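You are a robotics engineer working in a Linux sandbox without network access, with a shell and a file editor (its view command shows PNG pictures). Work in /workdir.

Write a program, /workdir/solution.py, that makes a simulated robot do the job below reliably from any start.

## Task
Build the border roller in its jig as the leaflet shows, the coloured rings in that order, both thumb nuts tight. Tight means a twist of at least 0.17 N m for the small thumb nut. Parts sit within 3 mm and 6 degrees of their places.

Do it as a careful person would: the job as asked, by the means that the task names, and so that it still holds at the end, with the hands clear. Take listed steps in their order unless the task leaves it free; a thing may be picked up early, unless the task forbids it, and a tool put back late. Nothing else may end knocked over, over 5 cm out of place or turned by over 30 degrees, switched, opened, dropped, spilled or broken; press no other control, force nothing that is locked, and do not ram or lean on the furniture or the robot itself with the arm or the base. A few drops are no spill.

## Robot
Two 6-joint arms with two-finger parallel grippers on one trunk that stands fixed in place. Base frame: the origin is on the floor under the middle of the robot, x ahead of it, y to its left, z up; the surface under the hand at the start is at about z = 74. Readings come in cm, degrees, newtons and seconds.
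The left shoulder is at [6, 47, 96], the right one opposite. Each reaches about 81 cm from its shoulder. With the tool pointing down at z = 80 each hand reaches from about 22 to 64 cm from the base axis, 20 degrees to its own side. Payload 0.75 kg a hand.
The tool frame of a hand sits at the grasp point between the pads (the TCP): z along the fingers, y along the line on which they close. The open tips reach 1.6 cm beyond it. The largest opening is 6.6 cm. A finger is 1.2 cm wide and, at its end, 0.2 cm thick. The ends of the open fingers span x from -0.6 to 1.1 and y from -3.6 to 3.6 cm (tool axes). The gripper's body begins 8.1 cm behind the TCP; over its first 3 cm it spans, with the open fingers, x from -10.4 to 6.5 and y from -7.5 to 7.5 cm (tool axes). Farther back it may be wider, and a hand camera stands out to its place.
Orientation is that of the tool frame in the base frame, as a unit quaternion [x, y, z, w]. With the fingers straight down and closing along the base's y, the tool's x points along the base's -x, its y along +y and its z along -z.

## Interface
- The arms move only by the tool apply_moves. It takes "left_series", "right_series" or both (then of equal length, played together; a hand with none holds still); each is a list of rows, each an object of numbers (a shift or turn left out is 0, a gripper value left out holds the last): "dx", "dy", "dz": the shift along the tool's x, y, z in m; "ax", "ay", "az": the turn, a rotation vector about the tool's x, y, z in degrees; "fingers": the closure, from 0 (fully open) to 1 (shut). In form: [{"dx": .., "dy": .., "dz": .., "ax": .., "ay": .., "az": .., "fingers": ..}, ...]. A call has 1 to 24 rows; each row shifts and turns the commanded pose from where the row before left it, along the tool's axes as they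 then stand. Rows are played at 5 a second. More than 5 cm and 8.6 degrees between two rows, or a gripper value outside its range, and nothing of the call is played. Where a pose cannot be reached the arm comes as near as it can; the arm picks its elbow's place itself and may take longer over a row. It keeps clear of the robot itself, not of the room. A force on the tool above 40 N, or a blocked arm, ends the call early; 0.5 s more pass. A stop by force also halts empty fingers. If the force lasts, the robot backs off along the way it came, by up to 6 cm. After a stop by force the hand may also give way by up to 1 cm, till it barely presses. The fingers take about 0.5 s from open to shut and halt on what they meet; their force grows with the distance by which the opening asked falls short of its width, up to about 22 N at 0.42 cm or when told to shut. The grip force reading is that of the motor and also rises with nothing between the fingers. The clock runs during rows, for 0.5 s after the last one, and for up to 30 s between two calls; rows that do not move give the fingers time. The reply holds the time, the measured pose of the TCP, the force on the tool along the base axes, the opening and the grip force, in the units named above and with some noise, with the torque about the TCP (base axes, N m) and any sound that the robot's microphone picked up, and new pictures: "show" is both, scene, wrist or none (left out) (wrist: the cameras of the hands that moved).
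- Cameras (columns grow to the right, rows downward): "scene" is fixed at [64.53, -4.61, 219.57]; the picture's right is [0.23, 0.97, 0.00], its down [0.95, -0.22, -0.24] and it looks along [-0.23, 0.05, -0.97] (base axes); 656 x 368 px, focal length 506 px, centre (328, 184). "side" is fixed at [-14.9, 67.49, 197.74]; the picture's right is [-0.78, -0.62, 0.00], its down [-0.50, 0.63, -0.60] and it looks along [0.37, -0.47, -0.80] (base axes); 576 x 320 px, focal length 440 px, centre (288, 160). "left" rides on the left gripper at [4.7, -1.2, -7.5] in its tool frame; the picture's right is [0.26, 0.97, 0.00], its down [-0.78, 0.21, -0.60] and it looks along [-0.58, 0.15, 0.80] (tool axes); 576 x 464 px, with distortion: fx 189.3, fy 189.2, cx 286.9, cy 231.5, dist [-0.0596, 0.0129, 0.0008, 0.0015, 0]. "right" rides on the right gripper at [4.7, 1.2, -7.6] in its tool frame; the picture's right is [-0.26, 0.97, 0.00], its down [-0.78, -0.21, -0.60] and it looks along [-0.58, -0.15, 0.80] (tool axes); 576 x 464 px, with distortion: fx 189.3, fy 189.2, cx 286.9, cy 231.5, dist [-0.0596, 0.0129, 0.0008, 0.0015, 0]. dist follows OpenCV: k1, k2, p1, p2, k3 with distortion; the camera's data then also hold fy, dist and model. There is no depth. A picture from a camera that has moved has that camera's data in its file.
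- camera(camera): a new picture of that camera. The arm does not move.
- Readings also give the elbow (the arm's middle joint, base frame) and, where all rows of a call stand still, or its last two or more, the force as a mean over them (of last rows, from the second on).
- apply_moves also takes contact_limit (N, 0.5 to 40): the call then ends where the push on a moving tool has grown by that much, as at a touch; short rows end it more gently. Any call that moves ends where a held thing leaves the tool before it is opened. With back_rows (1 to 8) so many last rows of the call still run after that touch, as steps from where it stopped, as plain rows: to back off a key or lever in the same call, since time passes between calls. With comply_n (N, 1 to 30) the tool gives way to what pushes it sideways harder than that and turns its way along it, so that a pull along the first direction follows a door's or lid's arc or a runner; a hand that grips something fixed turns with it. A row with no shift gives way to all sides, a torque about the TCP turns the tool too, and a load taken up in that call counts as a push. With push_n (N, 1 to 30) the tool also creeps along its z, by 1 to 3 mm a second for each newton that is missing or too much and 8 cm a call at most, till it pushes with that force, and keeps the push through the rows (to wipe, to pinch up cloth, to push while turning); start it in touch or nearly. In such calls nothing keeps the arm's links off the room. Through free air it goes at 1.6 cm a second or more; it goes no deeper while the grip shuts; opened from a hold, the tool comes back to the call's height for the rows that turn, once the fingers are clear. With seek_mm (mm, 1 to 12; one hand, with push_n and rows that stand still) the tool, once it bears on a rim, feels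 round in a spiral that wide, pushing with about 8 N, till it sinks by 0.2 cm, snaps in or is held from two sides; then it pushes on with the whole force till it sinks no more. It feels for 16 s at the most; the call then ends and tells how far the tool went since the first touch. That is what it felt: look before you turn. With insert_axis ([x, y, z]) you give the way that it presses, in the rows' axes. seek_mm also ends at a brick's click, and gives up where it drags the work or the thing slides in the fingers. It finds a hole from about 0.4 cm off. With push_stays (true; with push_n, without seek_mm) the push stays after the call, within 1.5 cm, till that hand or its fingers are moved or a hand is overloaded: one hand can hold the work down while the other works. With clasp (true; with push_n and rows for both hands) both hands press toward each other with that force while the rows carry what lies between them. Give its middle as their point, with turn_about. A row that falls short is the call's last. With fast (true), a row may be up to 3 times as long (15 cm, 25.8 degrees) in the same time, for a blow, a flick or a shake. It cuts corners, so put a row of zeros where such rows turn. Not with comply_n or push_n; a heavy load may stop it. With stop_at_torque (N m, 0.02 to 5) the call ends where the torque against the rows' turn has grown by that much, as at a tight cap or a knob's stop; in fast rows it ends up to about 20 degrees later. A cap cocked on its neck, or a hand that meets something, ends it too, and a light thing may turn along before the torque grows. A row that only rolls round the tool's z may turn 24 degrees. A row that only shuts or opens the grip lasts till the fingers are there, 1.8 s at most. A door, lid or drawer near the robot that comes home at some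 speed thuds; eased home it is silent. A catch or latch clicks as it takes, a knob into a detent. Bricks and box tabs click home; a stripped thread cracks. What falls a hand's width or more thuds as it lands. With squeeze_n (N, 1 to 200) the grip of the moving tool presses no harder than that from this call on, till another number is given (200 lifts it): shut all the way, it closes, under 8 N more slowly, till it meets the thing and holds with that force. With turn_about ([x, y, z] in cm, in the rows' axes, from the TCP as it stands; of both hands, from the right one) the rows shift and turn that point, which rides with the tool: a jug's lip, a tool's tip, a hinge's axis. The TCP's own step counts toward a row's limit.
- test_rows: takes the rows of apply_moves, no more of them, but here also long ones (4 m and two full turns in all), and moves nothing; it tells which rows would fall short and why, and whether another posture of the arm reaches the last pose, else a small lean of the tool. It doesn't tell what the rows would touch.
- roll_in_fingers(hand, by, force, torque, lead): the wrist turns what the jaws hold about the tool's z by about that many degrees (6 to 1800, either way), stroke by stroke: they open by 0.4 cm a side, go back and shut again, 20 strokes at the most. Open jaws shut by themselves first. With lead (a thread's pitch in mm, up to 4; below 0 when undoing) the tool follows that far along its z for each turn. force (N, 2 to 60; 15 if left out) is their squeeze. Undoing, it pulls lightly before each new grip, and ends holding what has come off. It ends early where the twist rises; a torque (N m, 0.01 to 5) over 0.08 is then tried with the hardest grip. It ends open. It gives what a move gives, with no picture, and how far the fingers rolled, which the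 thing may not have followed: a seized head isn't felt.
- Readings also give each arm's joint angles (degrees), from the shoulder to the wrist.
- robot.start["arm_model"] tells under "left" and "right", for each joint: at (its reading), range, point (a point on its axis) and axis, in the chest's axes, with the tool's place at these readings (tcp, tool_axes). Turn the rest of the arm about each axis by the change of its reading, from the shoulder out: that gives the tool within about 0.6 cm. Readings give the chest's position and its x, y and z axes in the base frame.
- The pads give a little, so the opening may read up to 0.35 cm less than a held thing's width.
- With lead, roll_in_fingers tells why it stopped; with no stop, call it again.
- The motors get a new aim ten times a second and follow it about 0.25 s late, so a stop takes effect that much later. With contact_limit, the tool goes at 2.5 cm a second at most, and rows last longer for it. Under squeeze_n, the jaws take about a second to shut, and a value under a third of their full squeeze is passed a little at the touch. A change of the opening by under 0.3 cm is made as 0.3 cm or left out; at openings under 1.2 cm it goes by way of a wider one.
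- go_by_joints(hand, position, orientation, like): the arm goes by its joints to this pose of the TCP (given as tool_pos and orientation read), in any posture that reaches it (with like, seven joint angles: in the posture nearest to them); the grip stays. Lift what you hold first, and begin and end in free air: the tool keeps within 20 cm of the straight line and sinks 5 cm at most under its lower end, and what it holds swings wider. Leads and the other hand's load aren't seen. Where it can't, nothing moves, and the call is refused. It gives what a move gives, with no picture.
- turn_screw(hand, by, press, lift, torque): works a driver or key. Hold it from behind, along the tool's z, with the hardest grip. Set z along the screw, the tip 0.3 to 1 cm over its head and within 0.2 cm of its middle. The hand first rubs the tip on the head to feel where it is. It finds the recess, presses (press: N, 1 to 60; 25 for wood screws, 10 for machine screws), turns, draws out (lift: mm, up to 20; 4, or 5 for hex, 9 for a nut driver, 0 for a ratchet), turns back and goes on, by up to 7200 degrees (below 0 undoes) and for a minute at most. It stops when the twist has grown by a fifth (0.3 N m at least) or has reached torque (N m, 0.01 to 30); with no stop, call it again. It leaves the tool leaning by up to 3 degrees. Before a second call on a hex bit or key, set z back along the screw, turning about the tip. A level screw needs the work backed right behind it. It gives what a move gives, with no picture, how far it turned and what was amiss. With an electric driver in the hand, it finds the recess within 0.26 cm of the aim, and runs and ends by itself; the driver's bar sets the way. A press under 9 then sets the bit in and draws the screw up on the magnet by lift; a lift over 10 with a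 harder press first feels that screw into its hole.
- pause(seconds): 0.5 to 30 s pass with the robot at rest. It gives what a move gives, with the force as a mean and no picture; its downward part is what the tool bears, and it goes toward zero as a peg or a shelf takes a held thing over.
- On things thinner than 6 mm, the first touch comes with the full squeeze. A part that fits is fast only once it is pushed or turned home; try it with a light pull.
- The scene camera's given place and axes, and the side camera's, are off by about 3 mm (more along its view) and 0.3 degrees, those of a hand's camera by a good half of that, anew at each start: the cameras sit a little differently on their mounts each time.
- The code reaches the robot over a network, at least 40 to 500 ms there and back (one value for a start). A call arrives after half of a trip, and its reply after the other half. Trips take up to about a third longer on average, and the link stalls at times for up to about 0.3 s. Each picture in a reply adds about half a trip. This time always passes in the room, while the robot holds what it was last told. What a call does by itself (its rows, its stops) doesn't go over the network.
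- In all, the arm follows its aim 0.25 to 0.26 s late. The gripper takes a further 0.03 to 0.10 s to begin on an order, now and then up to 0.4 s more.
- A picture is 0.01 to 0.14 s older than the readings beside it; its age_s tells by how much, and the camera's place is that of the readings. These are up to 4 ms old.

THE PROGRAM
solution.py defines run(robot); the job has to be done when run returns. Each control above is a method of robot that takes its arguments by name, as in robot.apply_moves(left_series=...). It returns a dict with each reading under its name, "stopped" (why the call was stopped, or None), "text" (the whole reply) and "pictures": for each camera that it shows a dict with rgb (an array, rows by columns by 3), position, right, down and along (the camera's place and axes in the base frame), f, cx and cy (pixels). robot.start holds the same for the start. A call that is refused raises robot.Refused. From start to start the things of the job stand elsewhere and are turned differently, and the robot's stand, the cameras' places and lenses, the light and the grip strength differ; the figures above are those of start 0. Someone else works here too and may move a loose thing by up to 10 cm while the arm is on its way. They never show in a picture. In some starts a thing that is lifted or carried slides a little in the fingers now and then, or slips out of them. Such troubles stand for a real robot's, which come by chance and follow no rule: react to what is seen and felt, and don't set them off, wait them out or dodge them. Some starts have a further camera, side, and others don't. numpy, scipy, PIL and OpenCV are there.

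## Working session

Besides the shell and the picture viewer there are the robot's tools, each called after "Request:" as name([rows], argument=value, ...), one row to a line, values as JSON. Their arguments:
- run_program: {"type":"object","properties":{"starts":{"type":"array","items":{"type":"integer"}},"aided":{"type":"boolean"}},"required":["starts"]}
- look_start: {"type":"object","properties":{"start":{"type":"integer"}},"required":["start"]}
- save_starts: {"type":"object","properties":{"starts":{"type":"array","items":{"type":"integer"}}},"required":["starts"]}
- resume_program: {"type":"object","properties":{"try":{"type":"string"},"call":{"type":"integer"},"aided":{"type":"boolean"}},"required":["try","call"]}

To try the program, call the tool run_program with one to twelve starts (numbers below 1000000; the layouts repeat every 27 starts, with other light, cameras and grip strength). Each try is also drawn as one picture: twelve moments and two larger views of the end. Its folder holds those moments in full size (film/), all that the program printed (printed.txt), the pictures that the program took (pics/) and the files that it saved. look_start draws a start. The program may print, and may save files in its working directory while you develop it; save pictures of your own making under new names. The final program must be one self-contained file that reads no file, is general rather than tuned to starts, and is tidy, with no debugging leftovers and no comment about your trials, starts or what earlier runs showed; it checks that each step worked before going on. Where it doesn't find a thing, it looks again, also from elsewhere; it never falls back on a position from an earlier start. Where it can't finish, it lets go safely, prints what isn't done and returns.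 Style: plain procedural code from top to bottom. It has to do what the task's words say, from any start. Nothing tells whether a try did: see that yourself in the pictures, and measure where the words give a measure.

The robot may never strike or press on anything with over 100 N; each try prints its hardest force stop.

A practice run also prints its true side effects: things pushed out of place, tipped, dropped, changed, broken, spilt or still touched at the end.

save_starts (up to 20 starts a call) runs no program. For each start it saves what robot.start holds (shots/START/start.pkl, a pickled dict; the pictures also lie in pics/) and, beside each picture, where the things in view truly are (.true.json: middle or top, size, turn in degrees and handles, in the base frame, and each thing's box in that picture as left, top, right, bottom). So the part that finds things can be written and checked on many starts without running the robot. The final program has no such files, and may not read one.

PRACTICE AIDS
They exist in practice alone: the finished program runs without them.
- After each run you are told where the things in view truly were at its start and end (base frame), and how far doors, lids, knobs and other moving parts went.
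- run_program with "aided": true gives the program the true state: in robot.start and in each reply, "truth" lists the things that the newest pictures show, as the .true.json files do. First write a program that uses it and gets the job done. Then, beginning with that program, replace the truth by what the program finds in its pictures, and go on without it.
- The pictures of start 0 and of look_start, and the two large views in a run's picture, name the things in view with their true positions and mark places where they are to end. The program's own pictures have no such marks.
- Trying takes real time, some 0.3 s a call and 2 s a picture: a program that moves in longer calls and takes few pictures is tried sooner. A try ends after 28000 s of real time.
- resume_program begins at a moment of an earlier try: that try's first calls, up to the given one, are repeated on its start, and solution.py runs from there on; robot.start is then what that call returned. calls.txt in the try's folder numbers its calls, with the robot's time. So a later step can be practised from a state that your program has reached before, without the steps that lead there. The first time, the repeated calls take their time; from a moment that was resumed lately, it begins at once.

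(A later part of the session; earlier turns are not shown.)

```bash
cd /workdir && ls && wc -l src/*.py && cat src/x_run.py && cat src/z_dev.py && cat build.sh
```

```text
__pycache__
build.sh
dev.py
dims.py
ed.py
ev.py
kin0.py
loc0.pkl
mos.py
off.py
oh.py
ov.py
pics
pl.sh
runs
shots
solution.py
src
src_old1
start0
sv.py
t1.py
t10.py
t11.py
t12.py
t13.py
t14.py
t15.py
t16.py
t17.py
t18.py
t19.py
t2.py
t20.py
t21.py
t22.py
t23.py
t24.py
t25.py
t26.py
t27.py
t28.py
t29.py
t3.py
t30.py
t31.py
t32.py
t4.py
t5.py
t6.py
t7.py
t8.py
t9.py
tr.py
v
  127 src/a_kin.py
  162 src/b_edge.py
  256 src/c_see.py
  115 src/d_arm.py
  224 src/e_move.py
  106 src/f_survey.py
  176 src/g_work.py
  272 src/h_handle.py
  129 src/i_stack.py
   86 src/j_nuts.py
   78 src/k_main.py
   14 src/x_hand.py
    3 src/x_run.py
   86 src/x_survey.py
   67 src/z_dev.py
 1901 total
def dev_run(robot):
    DEV['stop'] = lambda: (len(fitted()) >= 3 or DEV['n'] > 260) and enough()
    _run(Spy(robot))


# ---- dev
import pickle, time
DEV = {'n': 0, 'log': [], 'truth': None, 'views': [], 'quiet': False, 't0': time.time()}
np.set_printoptions(linewidth=200, suppress=True, precision=2, legacy='1.25')
_out = []
def say(*a):
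    _out.append('%4d %4.0f ' % (DEV['n'], DEV.get('last', {}).get('clock', 0)) + ' '.join('%.2f' % x if isinstance(x, float) else str(x) for x in a))
    with open('dev.txt', 'a') as f: f.write(_out[-1] + '\n')
_print = print
def print(*a): say(*a); _print(DEV['n'], *a)
class Enough(Exception): pass
def enough(): raise Enough
class Spy:
    def __init__(self, robot): self.r = robot; self.start = robot.start; self.Refused = robot.Refused
    def __getattr__(self, name):
        f = getattr(self.r, name)
        def call(**kw):
            r = f(**kw); DEV['n'] += 1; DEV['last'] = r
            if r.get('truth'): DEV['truth'] = r['truth']
            DEV['log'].append((DEV['n'], name, kw, {k: v for k, v in r.items() if k != 'pictures'}))
            extra = [l for l in r['text'].split('\n') if l and not l.startswith(('left_', 'right_', 'chest', 'left j', 'right j', 'clock', 'truth', 'the left tool went', 'the right tool went'))]
            if extra and name != 'camera': say('   TEXT', str(extra)[:200])
            return r
        return call
def slim(v): return {k: x for k, x in v.items() if k != 'img'}
def state(): return pickle.loads(pickle.dumps({k: v for k, v in S.items() if k != 'robot'}))
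def wrap_fn(name, after, before=None):
    f = globals()[name]
    def g(*a, **k):
        if before: before(*a, **k)
        r = f(*a, **k); after(r, *a, **k); return r
    globals()[name] = g
def checkpoint(tag):
    pickle.dump(state(), open('cp_%d.pkl' % DEV['n'], 'wb')); say('CP', tag, 'real %.0f' % (time.time() - DEV['t0']))
def restore(robot, folder, n):
    S.clear(); S.update(pickle.load(open('/workdir/runs/%s/cp_%d.pkl' % (folder, n), 'rb'))); S['robot'] = Spy(robot); DEV['n'] = n
def dump():
    for v in DEV['views']: v['rgb'] = cv2.imencode('.jpg', v['rgb'], [cv2.IMWRITE_JPEG_QUALITY, 98, cv2.IMWRITE_JPEG_SAMPLING_FACTOR, cv2.IMWRITE_JPEG_SAMPLING_FACTOR_444])[1]
    pickle.dump((state(), DEV['views'], DEV['log']), open('log.pkl', 'wb'))
def rel(hand, goal):
    m = between(goal, held_pose(hand)); h = rot(EZ, -heading_of(tool_pose(hand)))
    return 'f%.2f l%.2f z%.2f t%.1f,%.1f y%.1f' % (*(h @ m[:3]), *(h @ m[3:]))
def _view(v, hand, reply): v['n'] = DEV['n']; DEV['views'].append(dict(slim(v), S=state()))
wrap_fn('hand_view', _view)
for _m in ('peck', 'hook', 'seek'):
    wrap_fn(_m, lambda r, hand, edge, aside, m=_m: say('  ', m, edge, 'OK' if edge - level_of(hand) > 0.42 else 'no', rel(hand, target(hand, edge)), 'hd %.0f' % (heading_of(tool_pose(hand)) - azimuth(hand, tool_pose(hand)[:3, 3]))))
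wrap_fn('see_held', lambda r, hand, *a: say('     held', r, between(DEV['g'], S[hand]['grip'])), lambda hand, *a: DEV.update(g=S[hand]['grip']))
wrap_fn('see_work', lambda r, hand, v: say('     work', r, 'moved', between(DEV['f'], S['frame'])[[0, 1, 2, 5]], 'jig', S['jig'][:3, 3]), lambda *a: DEV.update(f=S['frame']))
wrap_fn('see_again', lambda r, part, v: say('     again', r, between(DEV['p'], part['T'])), lambda part, v: DEV.update(p=part['T']))
wrap_fn('find_on_axle', lambda r, part, v: say('     axle', r[1], (inv(S['frame']) @ r[0] - next_seat(part['kind']))[:3, 3]))
wrap_fn('see_nut', lambda r, *a: say('     nut', r))
wrap_fn('swing', lambda r, hand, nut, a, b, **k: a - b > 40 and say('   stroke', hand, a - b, 'twist', float(S[hand]['twist']), 'w', float(S[hand]['width']), between(nut_grasp(nut, b), tool_pose(hand))[:3]))
wrap_fn('feel_twists', lambda r, *a: say('   felt', r))
wrap_fn('plan_drag', lambda r, part: say(' drag', part['kind'], r[0], r[1], part['T'][:3, 3], r[3], r[1] and 'lean %.0f roll %.0f' % (np.degrees(np.arccos(-r[2][2, 2])), np.degrees(np.arctan2(r[2][2, 1], -r[2][2, 0])))))
wrap_fn('put_down', lambda r, hand, T: say(' put down', hand, T[:3, 3]))
wrap_fn('plan_fitting', lambda r, parts: say(' plan', parts[0]['kind'], r[0], r[2], r[1] and r[1]['T'][:3, 3]))
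wrap_fn('plan_moving', lambda r, part, points: r[0] < 0.6 and say(' move', part['kind'], r[0], r[1], part['T'][:3, 3]))
wrap_fn('take', lambda r, hand, part, G: say(' took', S[hand]['width'], DEV['last'].get(hand + '_gripper_force'), between(inv(G), S[hand]['grip'])))
wrap_fn('list_parts', lambda r, views: say(' list', len(views), r, len(S['parts'])))
wrap_fn('next_step', lambda r, n: None, lambda n: (checkpoint(still_to_do()[0]), DEV.get('stop', lambda: 0)()))
_run = run
def run(robot):
    try: dev_run(robot)
    except Enough: pass
    finally: dump(); _print('real %.0f s' % (time.time() - DEV['t0']))
#!/bin/sh
cd /workdir; cat src/[a-k]_*.py src/z_dev.py ${1:-src/x_run.py} > solution.py; python -m py_compile solution.py
```

```bash
cd /workdir && ./build.sh && cat src/a_kin.py src/d_arm.py src/e_move.py
```

```text
import numpy as np
import cv2
from scipy.spatial import ConvexHull
from scipy.spatial.transform import Rotation

EX, EY, EZ = np.eye(3)
SIDE = {'left': 1, 'right': -1}
UPPER_ARM = np.array([5.955, 0.0, 30.0])
FOREARM = 30.0
HAND = 19.99
JOINT_LOW = np.array([-170, -100, 24, -165, 8, -170.0])
JOINT_HIGH = np.array([170, 69.5, 165, 165, 122, 170.0])
S = {}


# ---------------------------------------------------------------- geometry

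def rot(axis, degrees):
    return cv2.Rodrigues(np.asarray(axis, float) * np.radians(degrees))[0]


def rotvec(R):
    return np.degrees(Rotation.from_matrix(R).as_rotvec())


def pose(R=np.eye(3), p=(0, 0, 0)):
    T = np.eye(4)
    T[:3, :3], T[:3, 3] = R, p
    return T


def inv(T):
    return np.linalg.inv(T)


def squared(T):
    """The pose T with its axes made exactly square to each other."""
    u, _, vt = np.linalg.svd(T[:3, :3])
    return pose(u @ vt, T[:3, 3])


def apply(T, points):
    return np.asarray(points, float) @ T[:3, :3].T + T[:3, 3]


def shifted(T, by):
    return pose(T[:3, :3], T[:3, 3] + by)


def unit(v):
    return v / np.maximum(np.linalg.norm(v, axis=-1, keepdims=True), 1e-9)


def wrap(angle, period=360.0):
    return (angle + period / 2) % period - period / 2


def leaning(heading, lean):
    """Tool orientation with level jaws whose fingers lean from straight down toward a heading."""
    return rot(EZ, heading) @ rot(EY, 180 - lean)


def heading_of(T):
    return np.degrees(np.arctan2(-T[0, 1], T[1, 1]))


def like_before(T, before, period):
    """The pose T turned about its own axis, as far as that changes nothing, to be nearest to an earlier one."""
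    x = T[:3, :3].T @ before[:3, 0]
    turn = np.degrees(np.arctan2(x[1], x[0]))
    return T @ pose(rot(EZ, turn - wrap(turn, period) if period else turn))


def shoulder(hand):
    return np.array([6.0, 47.0 * SIDE[hand], 96.0])


def azimuth(hand, place):
    return np.degrees(np.arctan2(place[1] - shoulder(hand)[1], place[0] - shoulder(hand)[0]))


def links(hand, q):
    """Elbow, wrist and tool pose at the joint angles q."""
    s = SIDE[hand]
    R = rot(EZ, -s * q[0]) @ rot(EY, q[1])
    elbow = shoulder(hand) + R @ UPPER_ARM
    R = R @ rot(EY, q[2])
    wrist = elbow + FOREARM * R[:, 2]
    R = R @ rot(EZ, -s * q[3]) @ rot(EY, q[4]) @ rot(EZ, -s * q[5])
    return elbow, wrist, pose(R, wrist + HAND * R[:, 2])


def fk(hand, q):
    return links(hand, q)[2]


def ik(hand, T):
    """Joint angles (elbow up) for a tool pose, or None beyond the arm's length."""
    s = SIDE[hand]
    w = T[:3, 3] - HAND * T[:3, 2] - shoulder(hand)
    upper = np.linalg.norm(UPPER_ARM)
    crank = np.degrees(np.arctan2(UPPER_ARM[0], UPPER_ARM[2]))
    c = (w @ w - upper ** 2 - FOREARM ** 2) / (2 * upper * FOREARM)
    if abs(c) > 1:
        return None
    bend = np.arccos(c)
    heading = np.degrees(np.arctan2(w[1], w[0]))
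    q1 = np.degrees(np.arctan2(np.hypot(w[0], w[1]), w[2]) - np.arctan2(FOREARM * np.sin(bend), upper + FOREARM * c)) - crank
    q2 = np.degrees(bend) + crank
    M = (rot(EZ, heading) @ rot(EY, q1 + q2)).T @ T[:3, :3]
    q3, q4, q5 = np.degrees([np.arctan2(M[1, 2], M[0, 2]), np.arccos(np.clip(M[2, 2], -1, 1)), np.arctan2(M[2, 1], -M[2, 0])])
    return np.array([-s * heading, q1, q2, -s * q3, q4, -s * q5])


def read_joints(hand, reply):
    """Joint angles that fit all the readings of an arm, finer than the rounded angles alone."""
    q0 = np.delete(np.array(reply[hand + '_joint angles'], float), 2)
    R = Rotation.from_quat(reply[hand + '_orientation']).as_matrix()

    def misfit(q):
        elbow, _, T = links(hand, q)
        return np.concatenate([(q - q0) / 0.035, (T[:3, 3] - reply[hand + '_tool_pos']) / 0.007,
                               (elbow - reply[hand + '_elbow']) / 0.012, rotvec(T[:3, :3] @ R.T) / 0.07])
    r = misfit(q0)
    J = np.stack([(misfit(q0 + 0.01 * e) - r) / 0.01 for e in np.eye(6)], 1)
    return q0 - np.linalg.lstsq(J, r, rcond=None)[0]


# ---------------------------------------------------------------- the arms' errors

# Joint offsets (6), bending of shoulder, elbow and wrist (3), shift and turn of the arm's stand (6) and of its camera (6).
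ERROR_SPREAD = np.array([2.5] * 6 + [0.3] * 3 + [1.0, 1.0, 0.6, 0.4, 0.4, 0.6] + [0.15] * 3 + [0.25] * 3)
FINGER = np.array([(x, y, z) for x, z, thick in [(-0.3, 1.75, 0.4), (1.0, 1.75, 0.4), (3.2, -5.2, 2.5), (3.2, -8, 2.5), (-1.3, -8, 2.5), (-1.3, -5.8, 2.5)]
                   for y in (-0.1, thick)])


def levers(hand, q):
    """How far elbow, wrist and tool stand out from the shoulder."""
    elbow, wrist, T = links(hand, q)
    out = unit((wrist - shoulder(hand)) * [1, 1, 0])
    return (np.array([elbow, wrist, T[:3, 3]]) - shoulder(hand)) @ out


def bending(hand, q, errors):
    elbow, wrist, tool = levers(hand, q)
    return errors[:6] + np.array([0, errors[6] * (wrist - 45), errors[7] * (wrist - elbow - 25), 0, errors[8] * (tool - wrist), 0]) / 10


def stand(hand, errors):
    R = rot(errors[12:15], 1)
    return pose(R, shoulder(hand) + errors[9:12] - R @ shoulder(hand))


def tool_pose(hand, q=None, errors=None):
    """Where the tool truly is at the joint readings q."""
    q = S[hand]['q'] if q is None else q
    errors = S[hand]['errors'] if errors is None else errors
    return stand(hand, errors) @ fk(hand, q + bending(hand, q, errors))


def joints_for(hand, T):
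    """Joint readings at which the tool truly has a pose, or None out of reach."""
    errors = S[hand]['errors']
    true = ik(hand, inv(stand(hand, errors)) @ T)
    if true is None:
        return None
    q = true - bending(hand, true - errors[:6], errors)
    q = true - bending(hand, q, errors)
    return q if np.all(q > JOINT_LOW) and np.all(np.maximum(q, true) < JOINT_HIGH) else None


def eye_pose(view, errors):
    return tool_pose(view['hand'], view['q'], errors) @ nudged(view['mount'], errors[15:])


def hand_view(hand, reply):
    picture, q = reply['pictures'][hand], read_joints(hand, reply)
    view = make_view(picture, None)
    view.update(hand=hand, q=q, mount=inv(fk(hand, q)) @ camera_pose(picture), width=reply[hand + '_width'])
    view['T'] = eye_pose(view, S[hand]['errors'])
    back = inv(view['T']) @ tool_pose(hand, q)
    view['fingers'] = [ConvexHull(apply(back, (FINGER + [0, view['width'] / 2, 0]) * [1, s, 1])).equations for s in (1, -1)]
    return view


def rim_misfits(view, reach):
    """Offsets of the board's outline, found from afar as the step from wood to something else."""
    corners = BOARD_HALF * [[1, 1], [-1, 1], [-1, -1], [1, -1], [1, 1]]
    flat = np.concatenate([np.linspace(a, b, int(np.linalg.norm(b - a)))[1:-1] for a, b in zip(corners, corners[1:])])
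    outward = np.c_[np.sign(flat) * (np.abs(flat) >= BOARD_HALF), np.zeros(len(flat))]
    points = apply(S['board'], np.c_[flat, np.zeros(len(flat))])
    seen = sample(view, points[None])[1][0] & (np.linalg.norm(points - view['T'][:3, 3], axis=1) < 60)
    if seen.sum() < 4:
        return np.zeros((0, 6)), np.zeros(0), np.zeros(0)
    points, outward = points[seen], outward[seen] @ S['board'][:3, :3].T
    uv = project(view, points)
    normals = unit(project(view, points + 0.01 * np.cross(EZ, outward)) - uv)[:, ::-1] * [1, -1]
    normals *= np.sign(((project(view, points + 0.01 * outward) - uv) * normals).sum(1))[:, None]
    offsets = np.arange(-reach - 5, reach + 6)
    at = (uv[:, None] + offsets[None, :, None] * normals[:, None]).astype(np.float32)
    colour = np.log(cv2.remap(view['img'], at[..., 0], at[..., 1], cv2.INTER_LINEAR) + 3) - wood_colour(view)
    wood = likeness(colour, (-1.2, 0.5, 0, 0, 0.12))
    other = (1 - wood) * (colour[..., 1] > -1.3)
    step = np.stack([wood[:, k - 5:k].mean(1) * other[:, k + 1:k + 6].mean(1) for k in range(5, len(offsets) - 5)], 1)
    return slopes(view, points, uv, normals, S['board'][:3, 3]), offsets[5 + np.argmax(step, 1)], step.max(1) ** 2


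def calibrate(hand, views, things, reaches):
    """Fits the arm's errors, and the poses of things (shapes, pose, spread), to its camera's pictures."""
    count = len(ERROR_SPREAD)
    poses = [T for _, T, _ in things]
    spread = np.concatenate([ERROR_SPREAD] + [s for _, _, s in things] + [[0.05] * 3 + [0.12] * 3] * len(views))
    slack = np.zeros((len(views), 6))
    match = 0.0
    for reach in reaches:
        errors, rows = S[hand]['errors'], []
        for k, view in enumerate(views):
            eye = eye_pose(view, errors)
            view['T'] = nudged(eye, slack[k])
            lever = np.stack([between(eye, eye_pose(view, errors + 0.01 * e)) / 0.01 for e in np.eye(count)], 1)
            others = [(shapes, T) for (shapes, _, _), T in zip(things, poses)] + [(HANDLE, S['frame'])]
            seen = [(None, S['board'], rim_misfits(view, reach))] if not things else [
                (i, T, edge_misfits(view, things[i][0], T, others, reach)) for i, T in enumerate(poses)
                if np.linalg.norm(T[:3, 3] - eye[:3, 3]) < 45 or things[i][0] is BOARD]
            for i, T, (J, offset, weight) in seen:
                by_eye = -np.c_[J[:, :3], J[:, 3:] + np.radians(np.cross(T[:3, 3] - eye[:3, 3], J[:, :3]))]
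                row = np.zeros((len(J), len(spread)))
                row[:, :count] = by_eye @ lever
                row[:, count + 6 * (len(things) + k):][:, :6] = by_eye
                if i is not None:
                    row[:, count + 6 * i:][:, :6] = J
                rows.append((row, offset, weight))
        J, offset, weight = map(np.concatenate, zip(*rows))
        gone = np.concatenate([errors] + [between(first, T) for (_, first, _), T in zip(things, poses)] + list(slack))
        step = robust_step(J, offset, weight / max(1, reach / 3) ** 2, gone, spread, reach)
        S[hand]['errors'] = errors + step[:count]
        poses = [nudged(T, s) for T, s in zip(poses, step[count:].reshape(-1, 6))]
        slack += step[count:].reshape(-1, 6)[len(things):]
        match = (weight * (np.abs(offset - J @ step) < 0.4 * reach)).sum() / (weight.sum() + 10)
    for k, view in enumerate(views):
        view['T'] = nudged(eye_pose(view, S[hand]['errors']), slack[k])
    return poses, match

# ---------------------------------------------------------------- moving

FULL_OPENING = 6.59


class Trouble(Exception):
    """A step did not go as planned."""


def lag(hand, q, way):
    """How far the joints come to rest off their aims, by sag and friction, after moving each way."""
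    load = levers(hand, q) @ [1.05, 1.16, 0.34] / 30
    sag = np.array([0, 0.5 + 0.22 * load, 0.4, 0, 0.12, 0])
    play = np.array([0.06, 0.27 * load, 0.33, 0.15, 0.18, 0.15])
    return sag - way * play + S[hand]['learnt'][0] + way * S[hand]['learnt'][1]


def note(reply):
    for hand in SIDE:
        if hand + '_joint angles' in reply:
            S[hand].update(q=read_joints(hand, reply), width=reply[hand + '_width'], twist=reply[hand + '_wrist_torque'][2])
    return reply


def take_aim(hand):
    """Sets the arm's commanded pose to where it rests, which makes that pose known and ends any push."""
    arm = S[hand]
    arm.update(aim=arm['q'] - lag(hand, arm['q'], 0), way=np.zeros(6))
    T = fk(hand, arm['aim'])
    try:
        note(S['robot'].go_by_joints(hand=hand, position=T[:3, 3].tolist(), orientation=Rotation.from_matrix(T[:3, :3]).as_quat().tolist(),
                                     like=np.insert(arm['aim'], 2, 0).tolist()))
    except S['robot'].Refused:
        arm['aim'] = arm['q']


def holds(hand, kind):
    return -0.55 < S[hand]['width'] - KINDS[kind]['width'] < 0.35


def send(hand, aims, opening=None, show=False, **options):
    """Plays joint aims, one to a row; the fingers get their new opening with the first."""
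    arm, rows = S[hand], []
    for aim in aims:
        start = arm['aim']
        step = inv(fk(hand, start)) @ fk(hand, aim)
        parts = int(max(np.linalg.norm(step[:3, 3]) / 4.5, np.linalg.norm(rotvec(step[:3, :3])) / 8)) + 1
        for part in range(1, parts + 1):
            last, arm['aim'] = arm['aim'], start + (aim - start) * part / parts
            step = inv(fk(hand, last)) @ fk(hand, arm['aim'])
            rows.append(dict(zip(('dx', 'dy', 'dz', 'ax', 'ay', 'az'), np.r_[step[:3, 3] / 100, rotvec(step[:3, :3])].round(8).tolist())))
    if opening is not None:
        rows[0]['fingers'] = float(np.clip(1 - opening / FULL_OPENING, 0, 1))
        arm['shut'] = opening == 0
    while rows:
        batch, rows = rows[:24], rows[24:]
        pictures = {'show': 'wrist'} if show and not rows else {}
        reply = note(S['robot'].apply_moves(**{hand + '_series': batch}, **pictures, **options))
        if reply['stopped'] or options:
            take_aim(hand)
        if arm['part'] and not holds(hand, arm['part']['kind']):
            raise Trouble('the %s has slipped in the %s hand' % (arm['part']['kind'], hand))
        if reply['stopped'] and not options:
            raise Trouble('the %s arm was stopped: %s' % (hand, reply['stopped']))
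    return reply


def aims_for(hand, path):
    """Aims that take the joints through the readings of a path, with their sag and friction allowed for."""
    arm = S[hand]
    aim, at, way, aims = arm['aim'], arm['q'], arm['way'], []
    for k, q in enumerate(path):
        ahead = path[min(k + 2, len(path) - 1)]
        going = np.where(np.abs(ahead - at) > [0.04, 0.05, 0.05, 0.15, 0.15, 0.15], np.sign(ahead - at), 0)
        turned = np.where(going != 0, going, way)
        if k == 0 and np.any(turned[:3] != way[:3]):
            aims.append(np.where(turned != way, aim + 0.8 * (at - lag(hand, at, turned) - aim), aim))
        aim, at, way = np.where(going != 0, q - lag(hand, q, turned), aim), np.where(going != 0, q, at), turned
        aims.append(aim)
    arm['way'] = way
    return aims


def follow(hand, path, opening=None, show=False):
    """Takes the joints along a path and learns from where they came to rest."""
    arm = S[hand]
    if any(q is None for q in path):
        raise Trouble('a pose is beyond the reach of the %s arm' % hand)
    moved, aims = np.abs(np.array(path) - arm['q']).max(0) > 0.25, aims_for(hand, path)
    reply = send(hand, aims + aims[-1:] * (2 if show else 0), opening, show)
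    if not arm['touching']:
        miss = np.clip(arm['q'] - arm['aim'] - lag(hand, arm['q'], arm['way']), -1, 1) * moved
        arm['learnt'] += np.array([0.2 * miss, 0.12 * miss * arm['way']])
    return hand_view(hand, reply) if show else None


def eased(count):
    """Shares of a way, row by row, that start and end gently."""
    t = np.arange(1, count + 1) / count
    return 0.35 * t + 0.65 * t * t * (3 - 2 * t)


def line(hand, A, B, pace):
    """Joint readings along the straight line between two tool poses, None where it leaves the reach."""
    step = between(A, B)
    count = int(max(np.linalg.norm(step[:3]) / pace, np.linalg.norm(step[3:]) / 5)) + 1
    return [joints_for(hand, nudged(A, step * share)) for share in eased(count)]


def arc(hand, a, b):
    """Joint readings along the even swing of all joints from a to b."""
    length = np.linalg.norm(fk(hand, a)[:3, 3] - fk(hand, b)[:3, 3])
    return [a + (b - a) * share for share in eased(int(max(length / 2.8, np.abs(b - a).max() / 6)) + 1)]


def glide(hand, T, pace=1.2, show=False):
    return follow(hand, line(hand, tool_pose(hand), T, pace), show=show)


def lift(hand, height, pace=1.2, show=False):
    return glide(hand, shifted(tool_pose(hand), height * EZ), pace, show)


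def trim(hand, shift, share=1.0):
    """Shifts the tool by a little with the three big joints, whose steps are the finest."""
    q, p = S[hand]['q'], tool_pose(hand)[:3, 3]
    J = np.stack([(tool_pose(hand, q + 0.01 * e)[:3, 3] - p) / 0.01 for e in np.eye(6)[:3]], 1)
    return q + share * np.r_[np.linalg.solve(J.T @ J + 0.003 * np.eye(3), J.T @ shift), 0, 0, 0]


def settle(hand, T, within, tries=4):
    """Corrects the tool's pose by the readings till it is within a distance of T."""
    for _ in range(tries):
        miss = between(tool_pose(hand), T)
        if np.linalg.norm(miss[3:]) > 1.2:
            glide(hand, T)
        elif np.linalg.norm(miss[:3]) > within:
            follow(hand, [trim(hand, miss[:3], 0.8)])
        else:
            break


def look(hand):
    return hand_view(hand, send(hand, [S[hand]['aim']], show=True))


def set_fingers(hand, opening):
    send(hand, [S[hand]['aim']] * 2, opening)


# ---------------------------------------------------------------- keeping clear

def corners(x, y, z):
    return np.array([(a, b, c) for a in x for b in y for c in z], float)


# The rail of the fingers, the camera, the motor, the wrist, and the box on the hand's back.
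HAND_BODY = [ConvexHull(corners(*ranges)) for ranges in [
    ((-2.3, 2.3), (-7.6, 7.6), (-10.6, -7.9)), ((2.3, 6.7), (-2.6, 2.6), (-10, -7.5)), ((-4, 3.2), (-2.2, 2.2), (-14, -9)),
    ((-3.8, 3.8), (-3.8, 3.8), (-23, -13.5)), ((-12.6, -4), (-3.6, 3.6), (-15.2, -10.2))]]


def hand_pieces(opening):
    """The fingers and the body of a hand as convex hulls in the tool's axes."""
    profile = [(-0.2, 1.6, 0.3), (0.8, 1.6, 0.3), (3.2, -4.4, 2.3), (2.4, -8, 2.3), (-2.4, -8, 2.3), (-3, -4.4, 2.3)]
    finger = np.array([(x, opening / 2 + y, z) for x, z, thick in profile for y in (0, thick)])
    return [ConvexHull(finger), ConvexHull(finger * [1, -1, 1])] + HAND_BODY


def load_piece(part, grip):
    """The hull of a held part in the tool's axes."""
    return ConvexHull(apply(grip, outline(KINDS[part['kind']]['shapes'], np.zeros(3), 1.5)[0]))


def obstacles(but=None):
    """Points on everything that stands on the board, and on the leaflet and the tub behind it."""
    wall = [(20.5 + 0.27 * z * (y > -36), y, z) for y in np.arange(-60, 45, 2.0) for z in np.arange(2, 30 if y > -36 else 13, 2.0)]
    return np.concatenate([apply(T, outline(shapes, np.array([-30.0, 0, 0]), 0.6)[0]) for shapes, T in bodies(but)] + [apply(S['board'], wall)])


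def clearance(pieces, T, points):
    """About how far the pieces of a hand at the pose T keep from some points."""
    local = apply(inv(T), points[np.linalg.norm(points - T[:3, 3], axis=1) < 22])
    if not len(local):
        return 9.0
    return min((local @ p.equations[:, :3].T + p.equations[:, 3]).max(1).min() for p in pieces)


def height_over_board(pieces, T):
    """How far the lowest corner of some pieces keeps above the board or the table."""
    points = apply(inv(S['board']) @ T, np.concatenate([p.points for p in pieces]))
    return (points[:, 2] + BOARD_THICK * (np.abs(points[:, :2]) > BOARD_HALF + 0.1).any(1)).min()


def travel(hand, T, opening=None, show=False):
    """Goes to a pose in free air by the lowest way that keeps clear of everything."""
    arm = S[hand]
    pieces = hand_pieces(max(arm['width'], opening or 0)) + ([load_piece(arm['part'], arm['grip'])] if arm['part'] else [])
    points, here = obstacles(), tool_pose(hand)

    def room(pose_):
        return min(clearance(pieces, pose_, points), height_over_board(pieces, pose_) + 0.5)
    best = (-9, None)
    near = np.linalg.norm((T - here)[:2, 3]) < 5
    for level in S['board'][2, 3] + np.array([0] * int(near) + [8] * (not loose('core')) + [13, 16, 19, 21, 24, 27]):
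        for back in (0, 5):
            tops = [shifted(P, max(level - P[2, 3], 0) * EZ + back * (level > P[2, 3]) * unit((shoulder(hand) - P[:3, 3]) * [1, 1, 0])) for P in (here, T)]
            up, down = line(hand, here, tops[0], 2.2), line(hand, tops[1], T, 2.0)
            over = joints_for(hand, tops[1])
            if any(q is None for q in up + down + [over]):
                continue
            across = arc(hand, up[-1], over)
            ends = [min(room(P), 2.0) for P in (here, T)]
            spare = min([room(tool_pose(hand, q)) - 2.0 for q in across[1:-1]]
                        + [room(tool_pose(hand, q)) - end + 0.3 for path, end in zip((up, down), ends) for q in path])
            if spare > best[0]:
                best = (spare, up * (len(up) > 1) + across + down * (len(down) > 1))
            break
        if best[0] >= 0:
            break
    if best[0] < -1.2:
        raise Trouble('no clear way for the %s arm' % hand)
    return follow(hand, best[1], opening, show)
```

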